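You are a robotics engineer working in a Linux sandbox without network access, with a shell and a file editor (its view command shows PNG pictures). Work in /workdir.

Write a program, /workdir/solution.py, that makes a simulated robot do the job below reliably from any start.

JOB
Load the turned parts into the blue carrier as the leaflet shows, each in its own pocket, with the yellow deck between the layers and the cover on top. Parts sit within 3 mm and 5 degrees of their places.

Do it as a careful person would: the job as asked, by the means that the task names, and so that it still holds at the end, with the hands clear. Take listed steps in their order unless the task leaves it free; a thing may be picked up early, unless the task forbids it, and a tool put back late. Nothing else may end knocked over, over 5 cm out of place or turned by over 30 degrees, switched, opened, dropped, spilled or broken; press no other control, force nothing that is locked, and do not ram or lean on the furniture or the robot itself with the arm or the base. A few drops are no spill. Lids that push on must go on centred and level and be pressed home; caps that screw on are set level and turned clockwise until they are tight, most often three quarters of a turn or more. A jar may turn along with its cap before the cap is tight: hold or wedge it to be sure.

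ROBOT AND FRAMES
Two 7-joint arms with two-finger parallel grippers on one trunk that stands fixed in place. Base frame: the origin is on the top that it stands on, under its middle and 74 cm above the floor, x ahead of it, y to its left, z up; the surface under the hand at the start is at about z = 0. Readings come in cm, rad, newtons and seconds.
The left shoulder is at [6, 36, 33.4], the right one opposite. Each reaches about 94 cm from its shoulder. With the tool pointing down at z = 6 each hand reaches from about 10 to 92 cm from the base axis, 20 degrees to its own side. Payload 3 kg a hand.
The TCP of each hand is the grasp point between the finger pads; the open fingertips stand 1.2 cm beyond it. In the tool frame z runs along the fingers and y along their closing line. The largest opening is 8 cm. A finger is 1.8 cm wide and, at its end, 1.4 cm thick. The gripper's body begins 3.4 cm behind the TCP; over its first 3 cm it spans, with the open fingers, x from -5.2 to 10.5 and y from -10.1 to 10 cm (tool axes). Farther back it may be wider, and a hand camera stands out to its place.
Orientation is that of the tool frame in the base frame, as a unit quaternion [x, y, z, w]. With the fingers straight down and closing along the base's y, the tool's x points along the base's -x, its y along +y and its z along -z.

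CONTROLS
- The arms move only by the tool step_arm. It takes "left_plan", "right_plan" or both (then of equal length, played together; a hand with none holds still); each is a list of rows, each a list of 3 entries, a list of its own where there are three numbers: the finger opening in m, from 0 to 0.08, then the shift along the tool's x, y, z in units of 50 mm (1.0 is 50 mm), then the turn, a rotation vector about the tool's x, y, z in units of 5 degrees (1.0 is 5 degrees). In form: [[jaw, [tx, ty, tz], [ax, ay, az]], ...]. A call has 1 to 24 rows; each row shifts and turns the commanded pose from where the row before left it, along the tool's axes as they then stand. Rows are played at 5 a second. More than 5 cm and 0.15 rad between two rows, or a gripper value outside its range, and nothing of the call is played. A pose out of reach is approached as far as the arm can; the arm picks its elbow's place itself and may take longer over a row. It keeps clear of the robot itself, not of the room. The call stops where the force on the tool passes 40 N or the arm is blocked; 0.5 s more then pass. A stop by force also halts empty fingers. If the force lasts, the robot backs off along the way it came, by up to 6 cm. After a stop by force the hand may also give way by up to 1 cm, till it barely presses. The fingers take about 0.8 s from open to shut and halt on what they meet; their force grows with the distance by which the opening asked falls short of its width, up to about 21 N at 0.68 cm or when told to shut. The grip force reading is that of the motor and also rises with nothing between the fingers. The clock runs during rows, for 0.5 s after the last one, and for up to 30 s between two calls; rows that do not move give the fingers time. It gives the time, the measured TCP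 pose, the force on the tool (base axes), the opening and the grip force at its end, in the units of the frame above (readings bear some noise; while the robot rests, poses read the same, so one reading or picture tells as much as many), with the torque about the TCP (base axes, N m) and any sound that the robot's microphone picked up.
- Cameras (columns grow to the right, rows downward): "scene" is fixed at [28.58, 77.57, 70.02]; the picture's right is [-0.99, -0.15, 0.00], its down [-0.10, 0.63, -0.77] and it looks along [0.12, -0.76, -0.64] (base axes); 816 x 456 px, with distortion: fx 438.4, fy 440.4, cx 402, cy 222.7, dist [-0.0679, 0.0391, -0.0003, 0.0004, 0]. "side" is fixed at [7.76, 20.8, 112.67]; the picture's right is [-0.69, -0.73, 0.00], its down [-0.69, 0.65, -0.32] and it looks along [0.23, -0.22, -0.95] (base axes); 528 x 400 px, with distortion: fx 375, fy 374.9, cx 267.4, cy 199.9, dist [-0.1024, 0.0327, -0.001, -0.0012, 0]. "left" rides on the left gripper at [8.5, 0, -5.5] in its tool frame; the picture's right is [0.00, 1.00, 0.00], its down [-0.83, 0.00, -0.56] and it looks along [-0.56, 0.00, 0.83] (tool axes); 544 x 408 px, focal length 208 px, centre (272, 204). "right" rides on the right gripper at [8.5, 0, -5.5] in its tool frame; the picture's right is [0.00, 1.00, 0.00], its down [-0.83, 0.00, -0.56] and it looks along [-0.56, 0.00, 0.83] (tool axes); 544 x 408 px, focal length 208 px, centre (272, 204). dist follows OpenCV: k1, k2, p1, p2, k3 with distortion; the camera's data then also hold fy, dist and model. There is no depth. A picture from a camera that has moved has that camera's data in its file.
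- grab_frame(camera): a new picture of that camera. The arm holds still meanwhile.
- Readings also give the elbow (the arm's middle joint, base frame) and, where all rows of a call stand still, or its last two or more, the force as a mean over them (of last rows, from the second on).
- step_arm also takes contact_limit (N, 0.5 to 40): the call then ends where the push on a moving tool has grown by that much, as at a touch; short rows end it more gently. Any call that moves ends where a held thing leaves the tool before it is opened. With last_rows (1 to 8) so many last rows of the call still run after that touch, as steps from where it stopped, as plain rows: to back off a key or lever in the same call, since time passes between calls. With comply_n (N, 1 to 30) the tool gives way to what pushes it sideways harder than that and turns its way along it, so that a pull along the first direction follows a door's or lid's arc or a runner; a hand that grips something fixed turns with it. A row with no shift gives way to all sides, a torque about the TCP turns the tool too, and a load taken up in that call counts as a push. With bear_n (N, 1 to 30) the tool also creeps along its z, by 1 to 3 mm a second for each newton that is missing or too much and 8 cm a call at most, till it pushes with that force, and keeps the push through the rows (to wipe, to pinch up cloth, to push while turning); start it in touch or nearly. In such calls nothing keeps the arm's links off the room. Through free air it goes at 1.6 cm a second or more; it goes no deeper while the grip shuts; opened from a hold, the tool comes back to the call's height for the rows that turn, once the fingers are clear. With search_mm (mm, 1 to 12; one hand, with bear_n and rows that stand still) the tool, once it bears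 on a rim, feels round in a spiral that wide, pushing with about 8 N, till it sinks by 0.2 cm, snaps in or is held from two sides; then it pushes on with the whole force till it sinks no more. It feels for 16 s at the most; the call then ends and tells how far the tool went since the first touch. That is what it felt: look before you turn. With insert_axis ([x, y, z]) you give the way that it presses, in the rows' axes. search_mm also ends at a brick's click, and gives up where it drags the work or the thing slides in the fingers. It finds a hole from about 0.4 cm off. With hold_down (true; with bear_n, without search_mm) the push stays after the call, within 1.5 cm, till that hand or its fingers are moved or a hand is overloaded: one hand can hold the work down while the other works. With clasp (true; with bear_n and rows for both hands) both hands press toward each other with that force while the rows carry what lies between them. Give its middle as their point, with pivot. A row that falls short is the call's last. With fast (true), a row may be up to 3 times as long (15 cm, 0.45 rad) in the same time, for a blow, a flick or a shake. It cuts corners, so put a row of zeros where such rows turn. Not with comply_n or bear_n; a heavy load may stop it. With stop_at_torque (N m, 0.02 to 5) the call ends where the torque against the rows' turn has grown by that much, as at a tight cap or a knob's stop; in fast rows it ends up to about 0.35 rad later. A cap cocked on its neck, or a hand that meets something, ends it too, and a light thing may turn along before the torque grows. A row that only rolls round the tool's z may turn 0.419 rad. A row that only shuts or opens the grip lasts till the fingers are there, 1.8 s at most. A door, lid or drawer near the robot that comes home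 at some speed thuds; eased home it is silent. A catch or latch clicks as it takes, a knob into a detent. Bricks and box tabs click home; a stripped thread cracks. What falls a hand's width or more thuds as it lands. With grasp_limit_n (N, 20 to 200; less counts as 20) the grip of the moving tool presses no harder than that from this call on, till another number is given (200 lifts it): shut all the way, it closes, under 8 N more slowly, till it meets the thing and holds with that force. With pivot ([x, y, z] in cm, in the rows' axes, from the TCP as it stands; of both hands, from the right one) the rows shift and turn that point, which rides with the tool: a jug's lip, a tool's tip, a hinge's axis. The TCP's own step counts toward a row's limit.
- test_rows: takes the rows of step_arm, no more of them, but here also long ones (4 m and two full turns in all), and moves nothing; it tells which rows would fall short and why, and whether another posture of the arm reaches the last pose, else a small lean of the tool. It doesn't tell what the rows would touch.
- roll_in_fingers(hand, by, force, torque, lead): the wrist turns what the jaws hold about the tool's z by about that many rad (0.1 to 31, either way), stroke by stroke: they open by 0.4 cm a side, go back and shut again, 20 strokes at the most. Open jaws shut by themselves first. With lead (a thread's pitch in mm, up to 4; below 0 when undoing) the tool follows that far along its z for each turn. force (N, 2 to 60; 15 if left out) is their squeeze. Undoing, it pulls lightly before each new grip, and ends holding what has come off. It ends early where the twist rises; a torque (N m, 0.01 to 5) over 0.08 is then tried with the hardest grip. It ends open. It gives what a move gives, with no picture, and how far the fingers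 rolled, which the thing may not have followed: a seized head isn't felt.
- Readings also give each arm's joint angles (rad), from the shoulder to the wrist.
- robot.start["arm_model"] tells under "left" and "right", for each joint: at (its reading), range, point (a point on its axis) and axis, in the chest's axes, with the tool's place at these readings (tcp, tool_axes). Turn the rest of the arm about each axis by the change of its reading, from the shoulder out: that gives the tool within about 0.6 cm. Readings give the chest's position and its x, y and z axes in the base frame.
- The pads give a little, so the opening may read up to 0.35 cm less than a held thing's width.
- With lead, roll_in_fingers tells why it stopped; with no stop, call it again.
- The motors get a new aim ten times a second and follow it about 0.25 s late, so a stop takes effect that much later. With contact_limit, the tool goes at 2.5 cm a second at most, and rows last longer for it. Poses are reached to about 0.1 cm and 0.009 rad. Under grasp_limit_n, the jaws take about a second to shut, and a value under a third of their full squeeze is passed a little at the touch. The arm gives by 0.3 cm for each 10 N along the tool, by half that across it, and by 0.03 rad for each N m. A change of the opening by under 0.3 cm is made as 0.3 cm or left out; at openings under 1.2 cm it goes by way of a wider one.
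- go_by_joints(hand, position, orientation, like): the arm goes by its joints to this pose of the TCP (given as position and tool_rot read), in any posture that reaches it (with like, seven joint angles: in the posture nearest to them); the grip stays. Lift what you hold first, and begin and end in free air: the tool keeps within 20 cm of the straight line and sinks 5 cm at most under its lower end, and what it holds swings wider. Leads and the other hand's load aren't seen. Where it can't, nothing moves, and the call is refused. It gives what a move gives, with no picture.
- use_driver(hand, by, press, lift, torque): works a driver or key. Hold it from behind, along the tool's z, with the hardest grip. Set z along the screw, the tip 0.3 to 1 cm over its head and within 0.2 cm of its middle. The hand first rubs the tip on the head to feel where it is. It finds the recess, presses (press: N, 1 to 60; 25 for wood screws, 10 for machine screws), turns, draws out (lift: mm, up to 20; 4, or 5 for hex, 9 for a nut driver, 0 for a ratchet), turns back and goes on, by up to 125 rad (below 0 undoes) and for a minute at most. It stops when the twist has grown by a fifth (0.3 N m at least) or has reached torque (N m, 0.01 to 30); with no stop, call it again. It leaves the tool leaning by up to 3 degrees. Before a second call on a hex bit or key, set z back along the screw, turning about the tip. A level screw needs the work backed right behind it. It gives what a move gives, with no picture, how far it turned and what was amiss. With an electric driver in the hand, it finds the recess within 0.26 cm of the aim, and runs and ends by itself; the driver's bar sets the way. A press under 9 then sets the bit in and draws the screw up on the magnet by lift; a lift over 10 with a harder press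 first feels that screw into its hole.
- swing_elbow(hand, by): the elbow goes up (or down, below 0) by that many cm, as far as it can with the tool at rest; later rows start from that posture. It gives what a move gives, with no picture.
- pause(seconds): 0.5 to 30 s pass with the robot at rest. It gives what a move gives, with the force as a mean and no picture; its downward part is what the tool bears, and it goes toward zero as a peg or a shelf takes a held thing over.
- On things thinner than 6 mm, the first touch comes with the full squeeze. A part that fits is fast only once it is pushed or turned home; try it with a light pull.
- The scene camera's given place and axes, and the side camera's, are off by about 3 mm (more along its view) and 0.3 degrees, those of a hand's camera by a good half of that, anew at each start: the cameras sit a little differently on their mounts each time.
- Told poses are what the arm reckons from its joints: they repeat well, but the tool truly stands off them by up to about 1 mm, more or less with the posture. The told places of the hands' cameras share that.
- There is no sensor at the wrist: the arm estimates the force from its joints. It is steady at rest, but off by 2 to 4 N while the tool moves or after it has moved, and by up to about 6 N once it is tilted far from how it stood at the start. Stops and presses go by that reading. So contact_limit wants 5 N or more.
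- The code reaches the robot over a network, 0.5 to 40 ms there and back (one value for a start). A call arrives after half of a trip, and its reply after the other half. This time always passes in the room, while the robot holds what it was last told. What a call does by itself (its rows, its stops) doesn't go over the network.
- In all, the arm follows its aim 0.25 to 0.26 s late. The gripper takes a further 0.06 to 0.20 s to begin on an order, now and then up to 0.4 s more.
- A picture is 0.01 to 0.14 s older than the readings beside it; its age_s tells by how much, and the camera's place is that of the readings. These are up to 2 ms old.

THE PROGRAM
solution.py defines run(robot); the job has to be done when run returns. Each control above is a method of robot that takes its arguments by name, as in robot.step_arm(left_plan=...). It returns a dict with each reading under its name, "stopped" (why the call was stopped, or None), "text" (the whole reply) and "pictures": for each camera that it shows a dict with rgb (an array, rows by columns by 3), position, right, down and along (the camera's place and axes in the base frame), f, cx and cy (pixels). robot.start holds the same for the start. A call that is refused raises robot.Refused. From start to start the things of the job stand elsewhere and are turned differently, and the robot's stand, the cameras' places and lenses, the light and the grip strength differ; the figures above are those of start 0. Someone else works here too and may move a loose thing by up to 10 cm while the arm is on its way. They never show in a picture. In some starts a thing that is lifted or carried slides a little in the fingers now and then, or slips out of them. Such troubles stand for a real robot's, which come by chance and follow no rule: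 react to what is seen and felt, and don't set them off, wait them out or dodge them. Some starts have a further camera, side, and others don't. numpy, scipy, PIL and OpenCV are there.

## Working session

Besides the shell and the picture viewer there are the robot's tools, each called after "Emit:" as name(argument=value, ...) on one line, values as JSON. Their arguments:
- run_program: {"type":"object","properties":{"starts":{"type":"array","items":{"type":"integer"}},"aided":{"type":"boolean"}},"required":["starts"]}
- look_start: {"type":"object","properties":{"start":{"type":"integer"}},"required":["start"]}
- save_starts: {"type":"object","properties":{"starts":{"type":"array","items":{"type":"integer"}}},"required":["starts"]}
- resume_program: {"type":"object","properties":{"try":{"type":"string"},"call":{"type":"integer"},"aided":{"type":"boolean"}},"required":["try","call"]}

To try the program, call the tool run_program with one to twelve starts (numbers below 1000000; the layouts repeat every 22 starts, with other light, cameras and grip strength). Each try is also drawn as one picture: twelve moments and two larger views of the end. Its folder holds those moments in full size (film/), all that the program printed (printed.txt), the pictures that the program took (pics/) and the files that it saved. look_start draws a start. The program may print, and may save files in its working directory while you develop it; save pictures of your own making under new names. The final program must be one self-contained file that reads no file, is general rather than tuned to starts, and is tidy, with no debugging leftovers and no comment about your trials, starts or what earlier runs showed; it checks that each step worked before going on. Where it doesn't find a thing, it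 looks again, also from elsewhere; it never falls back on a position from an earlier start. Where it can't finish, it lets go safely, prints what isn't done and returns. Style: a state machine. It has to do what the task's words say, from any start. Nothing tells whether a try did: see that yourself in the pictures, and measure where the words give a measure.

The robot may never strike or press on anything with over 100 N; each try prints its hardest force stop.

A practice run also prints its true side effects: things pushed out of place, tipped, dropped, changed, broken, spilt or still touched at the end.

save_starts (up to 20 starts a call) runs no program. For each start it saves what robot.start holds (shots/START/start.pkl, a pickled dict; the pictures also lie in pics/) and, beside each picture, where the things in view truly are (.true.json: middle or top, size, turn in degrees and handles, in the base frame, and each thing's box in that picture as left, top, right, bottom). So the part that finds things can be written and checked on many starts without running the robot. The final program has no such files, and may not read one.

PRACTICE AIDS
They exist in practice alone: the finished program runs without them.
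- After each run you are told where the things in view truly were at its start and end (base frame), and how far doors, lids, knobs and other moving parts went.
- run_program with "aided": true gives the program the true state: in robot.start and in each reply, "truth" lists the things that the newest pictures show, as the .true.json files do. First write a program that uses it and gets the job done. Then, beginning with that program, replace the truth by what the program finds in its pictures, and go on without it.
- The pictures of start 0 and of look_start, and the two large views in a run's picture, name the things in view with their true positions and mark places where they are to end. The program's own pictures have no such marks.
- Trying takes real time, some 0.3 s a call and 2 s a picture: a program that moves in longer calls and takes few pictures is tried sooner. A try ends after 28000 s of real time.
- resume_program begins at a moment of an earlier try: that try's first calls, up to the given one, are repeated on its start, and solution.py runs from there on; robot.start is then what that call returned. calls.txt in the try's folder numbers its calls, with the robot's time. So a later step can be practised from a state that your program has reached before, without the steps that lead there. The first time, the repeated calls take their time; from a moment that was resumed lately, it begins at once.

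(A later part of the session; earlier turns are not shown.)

View /workdir/tmp/a.png

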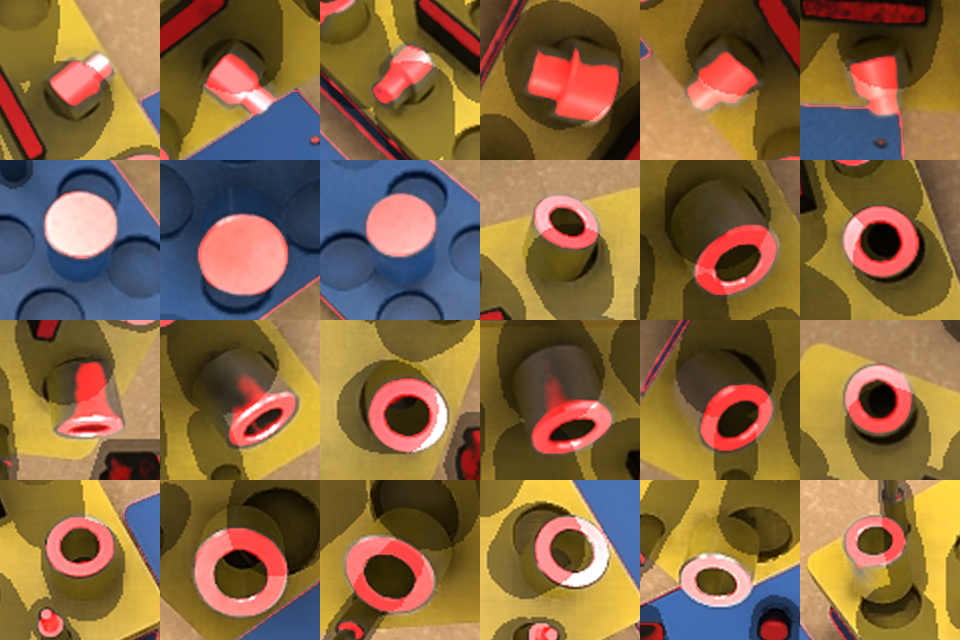

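```bash
cd /workdir && ls && wc -l src/* && cat src/a_model.py src/b_vision.py
```

```text
an.py
ba.py
bias.py
build.sh
built.py
calib.py
calls.py
cr.py
dbg.py
dev.py
ed.py
geo.py
kin.py
lg.sh
lib.py
maps.py
mkhand.py
mock.py
mont.py
pics
replay.py
runs
shots
show.py
slides.py
slips.py
solution.py
src
srch.py
start0
t_bias.py
t_clut.py
t_col.py
t_dbg.py
t_fallen.py
t_fit.py
t_hand.py
t_map.py
t_miss.py
t_pads.py
t_probe.py
t_rec.py
t_share.py
t_stock.py
t_survey.py
t_swell.py
t_why.py
tl.py
tmp
truth.py
  345 src/a_model.py
  275 src/b_vision.py
   89 src/c_search.py
  162 src/d_arm.py
  262 src/e_world.py
  249 src/f_plan.py
  351 src/g_job.py
  103 src/z_dev.py
 1836 total
"""Load the turned parts into the blue carrier: spacers, deck, spigots and bushes, cover.

Things are found in the hand cameras' pictures by their colour, and then measured by fitting
their known edges. A held thing and its seat are measured by the same camera, so the error of
the camera's mount cancels. A state machine (class Job) takes one thing at a time to its seat.

Lengths are in cm and angles in rad. A pose is a 4 x 4 matrix, in the base frame unless said
otherwise. A thing's own frame lies in the middle of its underside, with z up.
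"""

from copy import copy
from dataclasses import dataclass
from enum import Enum, auto
from functools import cached_property
from itertools import product

import cv2
import numpy as np
from scipy.ndimage import binary_erosion, binary_opening, gaussian_filter1d
from scipy.spatial.distance import cdist
from scipy.spatial.transform import Rotation

X, Y, Z = np.eye(3)
DEG = np.pi / 180


# --------------------------------------------------------------------------------------------
# Poses
# --------------------------------------------------------------------------------------------

def make_pose(position=(0, 0, 0), rotation=np.eye(3)):
    pose = np.eye(4)
    pose[:3, :3], pose[:3, 3] = rotation, position
    return pose


def turn(vector):
    return Rotation.from_rotvec(vector).as_matrix()


def turn_vector(rotation):
    return Rotation.from_matrix(rotation).as_rotvec()


def spin(angle):
    return make_pose(rotation=turn(angle * Z))


def inverse(pose):
    return np.linalg.inv(pose)


def apply(pose, points):
    return points @ pose[:3, :3].T + pose[:3, 3]


def shifted(pose, shift):
    return make_pose(pose[:3, 3] + shift, pose[:3, :3])


def at_height(pose, height):
    return shifted(pose, (height - pose[2, 3]) * Z)


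def difference(pose, origin):
    """The shift and the turn, in base axes, that lead from origin to pose."""
    return np.r_[pose[:3, 3] - origin[:3, 3], turn_vector(pose[:3, :3] @ origin[:3, :3].T)]


def displaced(pose, change):
    return make_pose(pose[:3, 3] + change[:3], turn(change[3:]) @ pose[:3, :3])


def norm(vectors):
    return np.linalg.norm(vectors, axis=-1)


def unit(vectors):
    return vectors / np.maximum(norm(vectors), 1e-9)[..., None]


def ramp(value, zero, one):
    return np.clip((value - zero) / (one - zero), 0, 1)


def wrap(angle, period=2 * np.pi):
    return (angle + period / 2) % period - period / 2


def heading(vector):
    return np.arctan2(vector[1], vector[0])


def tilt(pose):
    return np.arccos(np.clip(pose[2, 2], -1, 1))


def tool_rotation(yaw, pitch=0.0):
    """Fingers down, the camera looking toward yaw; a positive pitch raises the camera."""
    return turn(yaw * Z) @ turn((np.pi + pitch) * Y)


def spokes(count):
    angles = (np.arange(count) + 0.5) * 2 * np.pi / count
    return np.c_[np.cos(angles), np.sin(angles), np.zeros(count)]


def spaced(low, high, step):
    return np.linspace(low, high, int(np.ceil(abs(high - low) / step)) + 1)


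def as_spheres(points, radius=0.0):
    return np.c_[points, np.full(len(points), radius)]


def cylinder(radius, bottom, top, x=0.0):
    """Points on the wall of an upright cylinder."""
    ring = radius * spokes(max(8, int(9 * radius))) + x * X
    return np.concatenate([ring + z * Z for z in spaced(bottom, top, 1.0)])


def slab(half_x, half_y, bottom, top):
    """Points on the top and the underside of a box."""
    return np.array(list(product(spaced(-half_x, half_x, 1.0), spaced(-half_y, half_y, 1.0),
                                 (bottom, top))))


# --------------------------------------------------------------------------------------------
# The things of the job
# --------------------------------------------------------------------------------------------

@dataclass
class Edge:
    """Points on an edge. The picture's channel falls where one crosses it toward `across`."""
    channel: str
    points: np.ndarray
    along: np.ndarray
    across: np.ndarray


def level_edge(channel, points, across):
    return Edge(channel, points, np.cross(across, Z), across)


def gleam(rays, normals):
    """How grey steel looks along these rays: it does where it mirrors the room, not the table."""
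    facing = np.maximum(-np.sum(rays * normals, axis=-1), 0)
    return ramp(rays[..., 2] + 2 * facing * normals[..., 2], -0.55, -0.05) * (facing > 0)


class Shape:
    """What parts and plates share. Their first solid is their body."""

    @property
    def box(self):
        return self.solids[0].min(axis=0), self.solids[0].max(axis=0)

    @property
    def middle(self):
        return self.box[1] * Z / 2


@dataclass(eq=False)
class Part(Shape):
    """A turned part: a stack of (radius, top) steps, each with a chamfered top."""
    name: str
    steps: tuple
    grip_height: float
    bore: float = 0.0
    chamfer: float = 0.25
    colour: str = "grey"

    @property
    def height(self):
        return self.steps[-1][1]

    @property
    def radius(self):
        return self.steps[0][0]

    @property
    def grip_width(self):
        return 2 * self.steps[-1][0]

    @cached_property
    def solids(self):
        bottoms = [0.0] + [top for _, top in self.steps]
        return [cylinder(radius, bottom, top) for (radius, top), bottom in zip(self.steps, bottoms)]

    @cached_property
    def face(self):
        """Points that show the part's colour from above."""
        return (self.steps[-1][0] + self.bore) / 2 * spokes(12) + self.height * Z

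    @cached_property
    def skin(self):
        """Patches of the surface: their middles, their normals and their areas."""
        profile = [(self.bore, 0.0)]
        for radius, top in self.steps:
            profile += [(radius, profile[-1][1]), (radius, top)]
        profile.append((self.bore, self.height))
        patches = []
        for start, end in zip(profile, profile[1:]):
            outward, upward = np.subtract(end, start) / 5
            for (radius, z), out in product(np.linspace(start, end, 11)[1::2], spokes(20)):
                patches.append((radius * out + z * Z, unit(upward * out - outward * Z),
                                np.hypot(outward, upward) * radius * np.pi / 10))
        return [np.array(column) for column in zip(*patches)]

    def edges(self, eye):
        """The outline of the grey end faces; the walls only mirror what is around them."""
        out = spokes(48)
        edges = []
        for radius, top in self.steps:
            rim = radius * out + (top - self.chamfer) * Z
            rim += self.chamfer * (Z - out) * (1 - gleam(unit(rim - eye), unit(out + Z)))[:, None]
            clear = np.ones(len(rim), bool)
            for other_radius, other_top in self.steps:
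                if other_top != top:
                    crossing = rim + (eye - rim) * (other_top - rim[:, 2:]) / (eye[2] - rim[:, 2:])
                    ray = np.linspace(rim, crossing, 6) if other_top > top else crossing[None]
                    clear &= norm(ray[..., :2]).min(axis=0) > other_radius + 0.15
            edges.append(level_edge("grey", rim[clear], out[clear]))
            if radius < self.radius:
                near = ~clear & (np.sum(unit(eye - rim) * out, axis=1) > 0.4)
                edges.append(level_edge("light", rim[near], out[near]))
        return edges


@dataclass(eq=False)
class Plate(Shape):
    """The base, the deck or the cover. Holes and pockets are (x, y, radius) of their walls."""
    name: str
    colour: str
    thickness: float
    holes: tuple
    fittings: tuple
    grip_height: float = 0.0
    grip_width: float = 0.0
    chamfer: float = 0.15
    half_length: float = 14.0
    half_width: float = 7.25
    corner: float = 1.2

    @cached_property
    def solids(self):
        return [slab(self.half_length, self.half_width, 0.0, self.thickness), *self.fittings]

    @cached_property
    def face(self):
        """Points that show the plate's colour from above."""
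        points, out = self.outline
        return points - 0.4 * out

    @cached_property
    def skin(self):
        """Patches of the top and the walls: their middles, their normals and their areas."""
        top = np.array(list(product(np.linspace(-1, 1, 57)[1::2] * self.half_length,
                                    np.linspace(-1, 1, 31)[1::2] * self.half_width, [self.thickness])))
        rim, out = self.outline
        areas = (4 * self.half_length * self.half_width / len(top),
                 4 * (self.half_length + self.half_width) * self.thickness / len(rim))
        return (np.r_[top, rim - self.thickness / 2 * Z], np.r_[np.tile(Z, (len(top), 1)), out],
                np.repeat(areas, (len(top), len(rim))))

    @cached_property
    def outline(self):
        inner = np.array([self.half_length - self.corner, self.half_width - self.corner, 0.0])
        pairs = [(np.sign(out) * inner, out) for out in spokes(12)]
        for side in (-1, 1):
            pairs += [([x, side * inner[1], 0], side * Y) for x in spaced(-inner[0], inner[0], 0.5)]
            pairs += [([side * inner[0], y, 0], side * X) for y in spaced(-inner[1], inner[1], 0.35)]
        points, out = (np.array(column) for column in zip(*pairs))
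        return points + self.corner * out + self.thickness * Z, out

    def edges(self, eye):
        points, out = self.outline
        facing = np.sum(unit(eye - points) * out, axis=1)
        wall_shows, wall_hidden = facing > 0.25, facing < 0.0
        edges = [level_edge(self.colour, points[wall_hidden], out[wall_hidden]),
                 level_edge("light", points[wall_shows], out[wall_shows])]
        ring = spokes(20)
        for x, y, radius in self.holes:
            rim = radius * ring + [x, y, self.thickness - self.chamfer]
            slope = np.sum(unit(rim - eye) * ring, axis=1)
            far, near = slope > 0.28, (slope < -0.15) & (radius > 1)
            rim[near] += self.chamfer * (Z + ring[near])
            edges.append(level_edge("light", rim[far | near], -ring[far | near]))
        return edges


POCKETS = list(product((-7.2, 0.0, 7.2), (-4.0, 4.0)))
POSTS = (-12.2, 12.2)
POST_STEPS = ((1.0, 2.2, 6.3), (0.7, 6.3, 10.5), (0.45, 10.5, 12.2))    # radius, bottom, top

SPACER = Part("spacer", ((2.4, 5.0),), grip_height=3.8)
BUSH = Part("bush", ((2.0, 3.6),), grip_height=2.8, bore=1.1)
SPIGOT = Part("spigot", ((1.6, 2.15), (1.0, 3.6)), grip_height=3.65, chamfer=0.2)
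PARTS = (SPACER, BUSH, SPIGOT)
BASE = Plate("carrier", "blue", 2.2,
             holes=tuple((x, y, 2.45) for x, y in POCKETS),
             fittings=tuple(cylinder(*step, x) for x in POSTS for step in POST_STEPS))
DECK = Plate("deck", "yellow", 1.3,
             holes=(*((x, y, 2.05 if x else 1.65) for x, y in POCKETS),
                    *((x, 0.0, 0.78) for x in POSTS)),
             fittings=(slab(3.0, 0.65, 1.3, 3.6),), grip_height=2.9, grip_width=6.0)
COVER = Plate("cover", "blue", 0.4,
              holes=tuple((x, 0.0, 0.58) for x in POSTS),
              fittings=(cylinder(1.6, 0.4, 3.0),), grip_height=2.3, grip_width=3.2)


@dataclass(eq=False)
class Seat:
    """A thing's place in the carrier's frame, and over what depth it is guided into it."""
    shape: object
    pose: np.ndarray
    depth: float


LAYERS = ([Seat(SPACER, make_pose((x, y, 1.1)), 1.1) for x, y in POCKETS],
          [Seat(DECK, make_pose(6.3 * Z), 5.9)],
          [Seat(BUSH if x else SPIGOT, make_pose((x, y, 6.7)), 0.9) for x, y in POCKETS],
          [Seat(COVER, make_pose(10.5 * Z), 1.7)])
POCKETS_OF = {BASE: LAYERS[0], DECK: LAYERS[2]}


@dataclass(eq=False)
class Thing:
    """A part or a plate. A fallen one neither stands on the table nor sits in a seat."""
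    shape: object
    pose: np.ndarray
    seat: Seat = None
    fallen: bool = False

    @property
    def place(self):
        return self.pose[:3, 3]

    @property
    def middle(self):
        return apply(self.pose, self.shape.middle)

    @property
    def solids(self):
        return [apply(self.pose, solid) for solid in self.shape.solids]


# --------------------------------------------------------------------------------------------
# The hand's shape, as boxes (low corner, high corner) in the tool frame
# --------------------------------------------------------------------------------------------

HAND_BOXES = (((-2.3, -10.2, -10.5), (2.3, 10.2, -3.4)),     # body
              ((-2.3, -3.2, -10.5), (3.4, 3.2, -3.3)),       # hub
              ((-5.0, -2.5, -10.5), (-2.3, 2.5, -4.3)),      # block on the back
              ((2.3, -2.3, -10.0), (7.0, 2.3, -6.8)),        # camera bracket
              ((6.6, -2.2, -9.5), (11.0, 2.2, -4.3)),        # camera
              ((-3.9, -9.2, -15.5), (3.9, 9.2, -10.0)),      # lug and plug on the flange
              ((-4.7, -4.7, -29.0), (4.7, 4.7, -10.0)))      # wrist
CAMERA_PLACE = np.array([8.5, 0.0, -5.5])
CAMERA_BEST_GAZE = unit(np.array([-0.36, 0.0, 0.93]))       # the middle of what the fingers leave free
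FINGER_STEPS = ((1.4, -0.8, 1.2), (2.0, -2.0, -0.8), (2.6, -3.4, -2.0))    # thickness, z range


def corners(box):
    return np.array(list(product(*zip(*box))))


def finger_boxes(opening):
    boxes = []
    for thickness, back, front in FINGER_STEPS:
        inner, outer = opening / 2, opening / 2 + thickness
        boxes += [((-0.9, inner, back), (0.9, outer, front)),
                  ((-0.9, -outer, back), (0.9, -inner, front))]
    return boxes


@dataclass
class Pads:
    """The outline of the fingers' black pads, as the hand's own camera sees it."""
    opening: float
    colour: str = None

    def edges(self, _eye):
        path = np.array([(0.85, 0.1, 1.05), (0.85, 0.95, 1.05), (0.85, 0.95, -0.35), (-0.85, 0.95, -0.35)])
        edges = []
        for side, (start, end, inward) in product((1, -1), zip(path, path[1:], (-Z, -Y, -Y))):
            points = np.linspace(start, end, 12)[2:-2] + self.opening / 2 * Y
            vectors = np.broadcast_arrays(points, end - start, inward)
            edges.append(Edge("light", *(vector * [1, side, 1] for vector in vectors)))
        return edges


# --------------------------------------------------------------------------------------------
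# Vision
# --------------------------------------------------------------------------------------------

def sample(image, pixels):
    pixels = pixels.astype(np.float32)
    return cv2.remap(image, pixels[..., 0], pixels[..., 1], cv2.INTER_LINEAR)


class View:
    """A picture that an arm's camera has just taken."""

    def __init__(self, picture, arm):
        self.arm, self.tool, self.opening = arm, arm.pose, arm.width
        self.told_eye = np.array(picture["position"], float)
        self.axes = np.array([picture["right"], picture["down"], picture["along"]], float)
        self.focal = picture["f"]
        self.centre = np.array([picture["cx"], picture["cy"]]) - 0.5
        self.rgb = np.asarray(picture["rgb"], np.float32)
        self.unhidden = np.zeros(self.rgb.shape[:2], np.float32)
        body_row = self.project(apply(arm.pose, np.array([2.3, 0.0, -3.4])))[1]
        self.unhidden[3:int(body_row) - 3, 3:-3] = 1
        self.unhidden = self.without(apply(arm.pose, corners(box)) for box in finger_boxes(arm.width))

    @property
    def eye(self):
        return self.told_eye + self.arm.mount_error @ self.axes

    def steepness(self, points):
        return unit(self.eye - points)[..., 2]

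    def project(self, points):
        local = (points - self.eye) @ self.axes.T
        return self.focal * local[..., :2] / np.maximum(local[..., 2:], 0.3) + self.centre

    def without(self, solids, border=5):
        """A mask of the pixels that show neither the hand nor one of these convex solids."""
        mask = self.unhidden.copy()
        for solid in solids:
            hull = cv2.convexHull(np.round(self.project(solid)).astype(np.int32))
            cv2.fillConvexPoly(mask, hull, 0)
            cv2.polylines(mask, [hull], True, 0, border)
        return mask

    def ground(self, solids):
        """How well each pixel passes for the bare table or one of these convex solids."""
        return np.maximum(self.colours["table"], 1 - self.without(solids)) * self.unhidden

    @cached_property
    def hues(self):
        """Each pixel's warmth, greenness and value."""
        red, green, blue = cv2.split(cv2.GaussianBlur(self.rgb, (0, 0), 0.7) + 4)
        return np.log(red / blue), np.log(green / np.sqrt(red * blue)), np.maximum(red, blue)

    @cached_property
    def cast(self):
        """How warm a neutral grey looks in this picture, going by the table's tan."""
        warmth, greenness, _ = self.hues
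        tan = warmth[(np.abs(greenness - 0.03) < 0.14) & (np.abs(warmth - 0.62) < 0.28)]
        return float(np.percentile(tan, 75)) - 0.55 if tan.size else 0.0

    @cached_property
    def channels(self):
        """Pictures that are linear in the light, for finding edges between pixels."""
        red, green, blue = cv2.split(self.rgb)
        return {"light": 0.3 * red + 0.59 * green + 0.11 * blue,
                "grey": -np.abs(red - (1 + self.cast) * blue), "blue": blue - red, "yellow": green - blue}

    @cached_property
    def colours(self):
        """How well, from 0 to 1, each pixel passes for each of the job's materials."""
        warmth, greenness, value = self.hues
        plain = ramp(np.abs(greenness - 0.03), 0.17, 0.11)
        neutral = ramp(np.abs(warmth - self.cast), 0.36, 0.2) * plain
        return {"blue": ramp(warmth, -0.25, -0.45) * ramp(value, 35, 55),
                "yellow": ramp(greenness, 0.14, 0.24) * ramp(warmth, 0.4, 0.6),
                "grey": neutral * (0.6 * ramp(value, 25, 35) + 0.4 * ramp(value, 50, 80)),
                "table": ramp(np.abs(warmth - self.cast - 0.6), 0.22, 0.16) * plain}

    def shows(self, colour, points, mask, least):
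        """Whether those of the points that are in view have, on the whole, that much of a colour."""
        pixels = self.project(points)[None]
        return np.sum((sample(self.colours[colour], pixels) - least) * sample(mask, pixels)) >= 0

    def find_edge(self, edge, pose, reach, mask):
        """Look up to `reach` pixels to both sides of where an edge should show.

        Gives, for its unhidden points: the point, the normal of the plane through the eye and the
        edge that was found, and a weight for its contrast (0 if none was found).
        """
        points = apply(pose, edge.points)
        pixels = self.project(points)
        along = self.project(points + 0.01 * edge.along @ pose[:3, :3].T) - pixels
        across = self.project(points + 0.01 * edge.across @ pose[:3, :3].T) - pixels
        normal = unit(along[:, ::-1] * [1, -1])
        normal *= np.sign(np.sum(normal * across, axis=1))[:, None]
        offsets = np.arange(-reach - 2, reach + 2.1, 0.5)
        lines = pixels[:, None] + offsets[:, None] * normal[:, None]
        unhidden = sample(mask, lines) > 0.5
        fall = -2 * gaussian_filter1d(sample(self.channels[edge.channel], lines), 1.4, order=1)
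        favour = np.exp(-0.5 * (offsets / reach) ** 2) * (np.abs(offsets) <= reach)
        peaks = (fall >= np.roll(fall, 1, axis=1)) & (fall > np.roll(fall, -1, axis=1)) & unhidden
        merit = np.sqrt(np.maximum(fall, 0)) * favour * peaks
        best = np.clip(merit.argmax(axis=1), 1, len(offsets) - 2)
        before, peak, after = (fall[np.arange(len(best)), best + step] for step in (-1, 0, 1))
        between = 0.25 * (before - after) / np.minimum(before - 2 * peak + after, -1e-6)
        found = pixels + (offsets[best] + np.clip(between, -0.5, 0.5))[:, None] * normal
        planes = np.c_[normal, np.sum(normal * (self.centre - found), axis=1) / self.focal]
        weight = ramp(peak, 1.5, 5.0) * (merit.max(axis=1) > 0)
        shown = unhidden[:, len(offsets) // 2]
        return edge.points[shown], planes[shown] @ self.axes, weight[shown]


@dataclass
class Fit:
    """A measured pose, how many of its edge points are in view, and how many agree with it."""
    pose: np.ndarray
    shown: int = 0
    count: int = 0
    second: "Fit" = None    # the same, from another side

    @property
    def share(self):
        return self.count / max(self.shown, 1)

    @property
    def merit(self):
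        return self.count * self.share

    @property
    def good(self):
        return self.count >= 20 and self.share >= 0.65

    @property
    def sure(self):
        return self.good and (self.share + (self.second or self).share) / 2 >= 0.78

    @property
    def telling(self):
        return self.good or self.shown >= 30


# How far a guess may be off, as shifts and turns, and how far to look for its edges, in pixels.
ON_TABLE = np.array([1.0, 1.0, 0.1, 0.003, 0.003, 0.1])
LEVEL = np.array([1.0, 1.0, 0.03, 1e-4, 1e-4, 1e-4])
NO_TURN = np.array([0.5, 0.5, 0.5, 1e-4, 1e-4, 1e-4])
SLID = np.array([0.05, 0.05, 0.3, 1e-4, 1e-4, 1e-4])
FREE = np.array([0.5, 0.5, 0.5, 0.1, 0.1, 0.1])
NEAR, FAR = (5, 3, 2), (14, 8, 4, 2)


def fit_pose(shape, guess, view, mask, spread, reaches):
    """Fit a shape's edges to those in a view, and see that it has its colour there.

    Blur makes a bright face look larger than it is, so that swell is fitted along with the pose.
    """
    pose, swell = guess, 0.0
    stiffness = np.diag(1 / np.square([*spread, 0.6]))
    for reach in reaches:
        found = [view.find_edge(edge, pose, reach, mask)
                 for edge in shape.edges(apply(inverse(pose), view.eye)) if len(edge.points)]
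        if not any(len(points) for points, _, _ in found):
            return Fit(guess)
        local, planes, contrast = map(np.concatenate, zip(*found))
        for tolerance in np.geomspace(reach, 0.5, 6):
            points = apply(pose, local)
            slope = planes * view.focal / ((points - view.eye) @ view.axes[2])[:, None]
            miss = np.sum(slope * (points - view.eye), axis=1) + swell
            jacobian = np.c_[slope, np.cross(points - pose[:3, 3], slope), np.ones(len(miss))]
            weighted = jacobian.T * contrast / (1 + (miss / tolerance) ** 2)
            pull = weighted @ miss + stiffness @ np.r_[difference(pose, guess), swell]
            step = -np.linalg.solve(weighted @ jacobian + stiffness, pull)
            pose, swell = displaced(pose, step[:6]), swell + step[6]
    tolerance = np.hypot(0.95, 0.05 * np.median(norm(slope)))
    plausible = -1.3 < swell / tolerance < 1.7
    if shape.colour:
        plausible &= view.shows(shape.colour, apply(pose, shape.face), mask, 0.4)
    return Fit(pose, len(miss), int(plausible * np.sum((np.abs(miss) < tolerance) & (contrast > 0))))


def find_held(thing, view):
    """The pose of a held thing, which may have slid down between the fingers."""
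    if thing.shape in PARTS:
        mask, spread, reaches = view.unhidden, SLID, NEAR
    else:
        mask, spread, reaches = view.without(thing.solids[1:], 15), FREE, FAR
    fit = max((fit_pose(thing.shape, shifted(thing.pose, -slide * Z), view, mask, spread, reaches)
               for slide in np.arange(-0.3, 2.2, 0.3)), key=lambda fit: fit.good * fit.merit)
    if not fit.good:
        return thing.pose
    shift, closing = difference(fit.pose, thing.pose)[:3], view.tool[:3, 1]
    if thing.shape in PARTS and norm(shift) < 0.3:
        return shifted(thing.pose, shift @ closing * closing)
    return fit_pose(thing.shape, fit.pose, view, mask, spread, NEAR).pose


def fit_blob(shape, middle, views, masks):
    """The pose, turned anyhow, at which a shape covers most of its colour, and how purely it does.

    The best of many random poses are varied less and less. Steel shows grey where it mirrors the
    ceiling, so only those of its patches count.
    """
    points, normals, areas = shape.skin
    signals = [(view, (2 * view.colours[shape.colour] - 1) * mask)
               for view, mask in zip(views, masks) if view.steepness(middle) > 0.4]
    random = np.random.default_rng(0)
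    size = shape.box[1][1]
    places = random.normal(middle, size / 4, (600, 3))
    turns = Rotation.from_quat(random.normal(size=(600, 4)))
    for spread in np.geomspace(0.3, 0.02, 14):
        rotations = turns.as_matrix().transpose(0, 2, 1)
        patches, outward = (points - shape.middle) @ rotations + places[:, None], normals @ rotations
        covered, shown = np.zeros((2, len(places)))
        for view, signal in signals:
            rays = unit(patches - view.eye)
            facing = np.maximum(-np.sum(rays * outward, axis=2), 0)
            weights = facing * areas / norm(places - view.eye)[:, None] ** 2
            if shape.colour == "grey":
                weights *= gleam(rays, outward)
            values = weights * sample(signal, view.project(patches))
            covered, shown = covered + values.sum(axis=1), shown + np.abs(values).sum(axis=1)
        possible = (rotations[:, 2, 2] > -0.5) & (patches[..., 2].min(axis=1) > -0.2)
        best = np.argsort(-covered - possible)[:20]
        noise = random.normal(0, spread, (200, 6)) * (np.arange(200) >= 20)[:, None]
        places = places[np.tile(best, 10)] + noise[:, :3] * size / 2
        turns = Rotation.from_rotvec(noise[:, 3:]) * turns[np.tile(best, 10)]
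    pose = make_pose(places[0], turns[0].as_matrix()) @ make_pose(-shape.middle)
    return pose, covered[best[0]] / max(shown[best[0]], 1e-9)
```

```bash
cd /workdir && cat src/c_search.py src/d_arm.py
```

```text
class TopView:
    """Lays several views over one another on level planes, as if seen from straight above."""

    def __init__(self, area, cell):
        self.cell = cell
        xs, ys = (np.arange(low, high, cell) for low, high in zip(*area))
        self.grid = np.stack([*np.meshgrid(xs, ys, indexing="ij"), np.zeros((len(xs), len(ys)))], -1)

    def layer(self, views, images, height):
        """The mean of the views' images in each cell of a plane, and whether the cell is seen."""
        points = self.grid + height * Z
        total, weights = np.zeros((2, *points.shape[:2]), np.float32)
        for view, image in zip(views, images):
            pixels = view.project(points)
            weight = ramp(view.steepness(points), 0.4, 1.0) ** 3 / norm(points - view.eye) ** 2
            weight *= sample(view.unhidden, pixels) > 0.5
            total += weight * sample(image, pixels)
            weights += weight
        return total / np.maximum(weights, 1e-20), (weights > 0).astype(np.float32)

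    def colour(self, views, shape, height):
        return self.layer(views, [view.colours[shape.colour] for view in views], height)

    def offsets(self, extent):
        steps = np.arange(-int(extent / self.cell), int(extent / self.cell) + 1) * self.cell
        return np.meshgrid(steps, steps, indexing="ij")

    @staticmethod
    def mean(image, region):
        kernel = region.astype(np.float32) / region.sum()
        return cv2.filter2D(image, -1, kernel, borderType=cv2.BORDER_CONSTANT)

    def ring_mean(self, image, inner, outer):
        radius = np.hypot(*self.offsets(outer))
        return self.mean(image, (radius >= inner) & (radius <= outer))

    def peaks(self, score, least, spacing):
        """The cells of a score's maxima, best first."""
        score = score.copy()
        while score.max() > least:
            cell = np.unravel_index(score.argmax(), score.shape)
            yield cell
            score[norm(self.grid - self.grid[cell]) < spacing] = -1


def search_part(shape, views, area):
    """Guesses of the poses of parts of one shape that stand on the table, the likeliest first."""
    top = TopView(area, 0.2)
    radius, height = shape.steps[0]
    grey, seen = top.colour(views, shape, height)
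    face = top.ring_mean(grey, shape.bore and shape.bore + 0.2, radius - 0.2)
    around = top.ring_mean(grey + 0.4 * (1 - seen), radius + 0.3, radius + 0.9)
    return [make_pose(top.grid[cell]) for cell in top.peaks(face - around, 0.55, 3.0)]


def search_blob(shape, views, blobs, grounds, area):
    """Guesses of the middle of a thing that lies anyhow: blobs of its size with ground round them."""
    top = TopView(area, 0.5)
    inner, outer = 0.8 * shape.box[1][1], norm(shape.box[1]) + 0.5
    heights = np.arange(2.0, 14.0, 1.5)
    scores = [top.ring_mean(top.layer(views, blobs, height)[0], 0, inner)
              * top.ring_mean(top.layer(views, grounds, height)[0], outer, outer + 1) - height / 200
              for height in heights]
    return [top.grid[cell] + heights[np.argmax([score[cell] for score in scores])] * Z
            for cell in top.peaks(np.max(scores, axis=0), 0.3, 1.5 * outer)]


def search_plate(shape, views, area, level):
    """Guesses of the pose of a plate whose underside lies at that level, the likeliest first."""
    top = TopView(area, 0.4)
    colour, seen = top.colour(views, shape, level + shape.thickness)
    signed = (2 * colour - 1) * seen
    x, y = top.offsets(np.hypot(shape.half_length, shape.half_width) + 2.5)
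    yaws = np.arange(0, 180, 3) * DEG
    scores = []
    for yaw in yaws:
        outside = np.maximum(np.abs(x * np.cos(yaw) + y * np.sin(yaw)) - shape.half_length,
                             np.abs(y * np.cos(yaw) - x * np.sin(yaw)) - shape.half_width)
        regions = ((0.2, outside < -1.5), (0.4, np.abs(outside + 0.75) < 0.75),
                   (-0.4, np.abs(outside - 0.95) < 0.75))
        kernel = sum(weight * region / region.sum() for weight, region in regions)
        scores.append(cv2.filter2D(signed, -1, kernel.astype(np.float32), borderType=cv2.BORDER_CONSTANT))
    best = np.max(scores, axis=0)
    if shape is COVER:
        best[top.ring_mean(top.colour(views, shape, level + 3.0)[0], 0, 1.2) > 0.4] = -1    # no knob
    return [make_pose(top.grid[cell] + level * Z) @ spin(yaws[np.argmax([score[cell] for score in scores])])
            for cell in top.peaks(best, 0.35, 12.0)]


# --------------------------------------------------------------------------------------------
# An arm
# --------------------------------------------------------------------------------------------

class Kinematics:
    """The chain of joints of one arm. Its methods take and give stacks of postures and poses."""

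    def __init__(self, start, name):
        model = start["arm_model"][name]
        chest = make_pose(start["chest position"], np.array(start["chest axes"]).T)
        self.rest = np.array(model["at"])
        self.low, self.high = np.array(model["range"]).T
        self.points = apply(chest, np.array(model["point"]))
        self.axes = unit(np.array(model["axis"]) @ chest[:3, :3].T)
        self.tool = chest @ make_pose(model["tcp"], np.array(model["tool_axes"]).T)
        self.shoulder = self.points[0]
        self.inward = np.sign(self.axes[0, 2])

    def forward(self, postures):
        """The tool's poses, and the points and axes of the joints."""
        angles = (np.atleast_2d(postures) - self.rest)[..., None, None]
        cross = np.cross(np.eye(3), self.axes[:, None])
        turns = np.eye(3) + np.sin(angles) * cross + (1 - np.cos(angles)) * (cross @ cross)
        frame = np.tile(np.eye(4), (len(angles), 1, 1))
        points, axes = [], []
        for joint in range(7):
            points.append(frame[:, :3, :3] @ self.points[joint] + frame[:, :3, 3])
            axes.append(frame[:, :3, :3] @ self.axes[joint])
            frame[:, :3, :3] = frame[:, :3, :3] @ turns[:, joint]
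            frame[:, :3, 3] = points[-1] - frame[:, :3, :3] @ self.points[joint]
        return frame @ self.tool, np.stack(points, 1), np.stack(axes, 1)

    def solve(self, poses, seeds=None):
        """Postures with the elbow up for these poses, and whether each reaches its pose."""
        poses = np.reshape(poses, (-1, 4, 4))
        postures = np.tile([0, 0, 0, 2.3, 0, 0.84, 0], (len(poses), 1))
        bearing = heading((poses[:, :3, 3] - self.shoulder).T)
        yaw = heading(poses[:, :3, 1].T) - np.pi / 2
        middle = (self.low[6] + self.high[6]) / 2
        postures[:, 0] = self.inward * bearing
        postures[:, 6] = middle + wrap(self.inward * (bearing - yaw) - middle)
        if seeds is not None:
            postures[:] = seeds
        freedom = np.array([1, 1, 0.25, 1, 1, 1, 1])
        for _ in range(40):
            tools, points, axes = self.forward(postures)
            miss = np.c_[(poses[:, :3, 3] - tools[:, :3, 3]) / 30,
                         turn_vector(poses[:, :3, :3] @ tools[:, :3, :3].transpose(0, 2, 1))]
            effect = np.concatenate([np.cross(axes, tools[:, None, :3, 3] - points) / 30, axes], 2)
            effect *= freedom[:, None]
            gram = effect.transpose(0, 2, 1) @ effect + 1e-3 * np.eye(6)
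            step = freedom * (effect @ np.linalg.solve(gram, miss[..., None]))[..., 0]
            step /= np.maximum(1, np.abs(step).max(axis=1, keepdims=True) / 0.4)
            postures = np.clip(postures + step, self.low + 0.04, self.high - 0.04)
        return postures, norm(miss) < 2e-3

    def links(self, posture):
        """Spheres (x, y, z, radius) round the links from the shoulder to the wrist."""
        _, (points,), (axes,) = self.forward(posture)
        shoulder, upper_arm, elbow, wrist = points[[1, 2, 3, 5]]
        lines = [(shoulder, upper_arm), (upper_arm, wrist), (elbow, wrist)]
        lines += [(points[joint] - 6 * axes[joint], points[joint] + 6 * axes[joint])
                  for joint in (1, 3, 5)]
        return as_spheres(np.concatenate([np.linspace(*line, 7) for line in lines]), 6.7)


class Arm:
    """Moves one arm and keeps its readings."""

    def __init__(self, robot, name):
        self.robot, self.name = robot, name
        self.chain = Kinematics(robot.start, name)
        self.foot = self.chain.shoulder * [1, 1, 0]
        self.parking = self.posed(-65 * DEG, 42.0, 33.0, 15 * DEG)
        self.parked_links = self.chain.links(self.chain.solve(self.parking)[0])
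        self.mount_error = np.zeros(3)
        self.read(robot.start)
        self.aim, self.jaw = self.pose, min(self.width, 8.0)

    def read(self, reply):
        """Take the readings from a reply, and tell whether its call ran to its end."""
        rotation = Rotation.from_quat(reply[self.name + "_tool_rot"]).as_matrix()
        self.pose = make_pose(reply[self.name + "_position"], rotation)
        self.posture = np.array(reply[self.name + "_joint angles"])
        self.width = reply[self.name + "_width"]
        return not reply["stopped"]

    def rows(self, start, goal, step):
        change = difference(goal, start)
        count = int(max(1, np.ceil(norm(change[:3]) / step), np.ceil(norm(change[3:]) / 0.12)))
        axes = [displaced(start, change * index / count)[:3, :3] for index in range(count)]
        return [[self.jaw / 100, (change[:3] @ frame / count / 5).tolist(),
                 (change[3:] @ frame / count / (5 * DEG)).tolist()] for frame in axes]

    def still_rows(self, count):
        return [[self.jaw / 100, [0, 0, 0], [0, 0, 0]]] * count

    def play(self, rows, **options):
        return all(self.read(self.robot.step_arm(**{self.name + "_plan": rows[first:first + 24]}, **options))
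                   for first in range(0, len(rows), 24))

    def move(self, *poses, step=3.0, **options):
        """Go straight from pose to pose, and tell whether the arm got to the last one."""
        rows = [row for leg in zip((self.aim, *poses), poses) for row in self.rows(*leg, step)]
        unstopped = self.play(rows, **options)
        miss = difference(self.pose, poses[-1])
        arrived = unstopped and norm(miss[:3]) < 0.4
        self.aim = displaced(poses[-1], miss / 2) if arrived else self.pose
        return arrived

    def feel(self, goal, force=9.0, step=2.0):
        """Go slowly toward a pose until something is touched, and tell whether nothing was."""
        return self.move(goal, step=step, contact_limit=force)

    def feel_round(self):
        """Bear down and feel round in a small spiral, until what is held sinks in."""
        self.play(self.still_rows(2), bear_n=12, search_mm=3, insert_axis=(-self.aim[2, :3]).tolist())
        self.aim = self.pose

    def swing(self, goal, posture):
        """Go by the joints to a pose and a posture, or else in rows along the same way."""
        try:
            arrived = self.read(self.robot.go_by_joints(
                hand=self.name, position=goal[:3, 3].tolist(), like=posture.tolist(),
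                orientation=Rotation.from_matrix(goal[:3, :3]).as_quat().tolist()))
        except self.robot.Refused:
            return self.move(*self.chain.forward(np.linspace(self.posture, posture, 6)[1:-1])[0], goal)
        self.aim = self.pose
        return arrived

    def set_jaw(self, opening):
        """Move the fingers alone."""
        self.jaw = float(np.clip(opening, 0.0, 8.0))
        self.play(self.still_rows(1))

    def look(self):
        self.read(self.robot.pause(seconds=0.5))
        picture = self.robot.grab_frame(camera=self.name)["pictures"][self.name]
        return View(picture, self)

    def calibrate(self, views):
        """Find how far the camera sits off its told place, from where it shows the open pads."""
        errors = []
        for view in views:
            fit = fit_pose(Pads(view.opening), view.tool, view, np.ones_like(view.unhidden),
                           NO_TURN, (10, 6, 3, 2))
            if fit.good:
                errors.append(view.axes @ difference(view.tool, fit.pose)[:3])
        if errors:
            self.mount_error = self.mount_error + np.median(errors, axis=0)

    def works_at(self, places):
        """Whether the arm works with ease at these places, with its fingers straight down."""
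        radius = norm((places - self.foot)[..., :2])
        return (radius > 34) & (radius < 68)

    def posed(self, bearing, radius, height, pitch):
        """A pose that faces away from the arm's foot; a positive bearing is toward the other arm."""
        yaw = self.chain.inward * bearing
        return make_pose(self.foot + radius * turn(yaw * Z) @ X + height * Z, tool_rotation(yaw, pitch))
```

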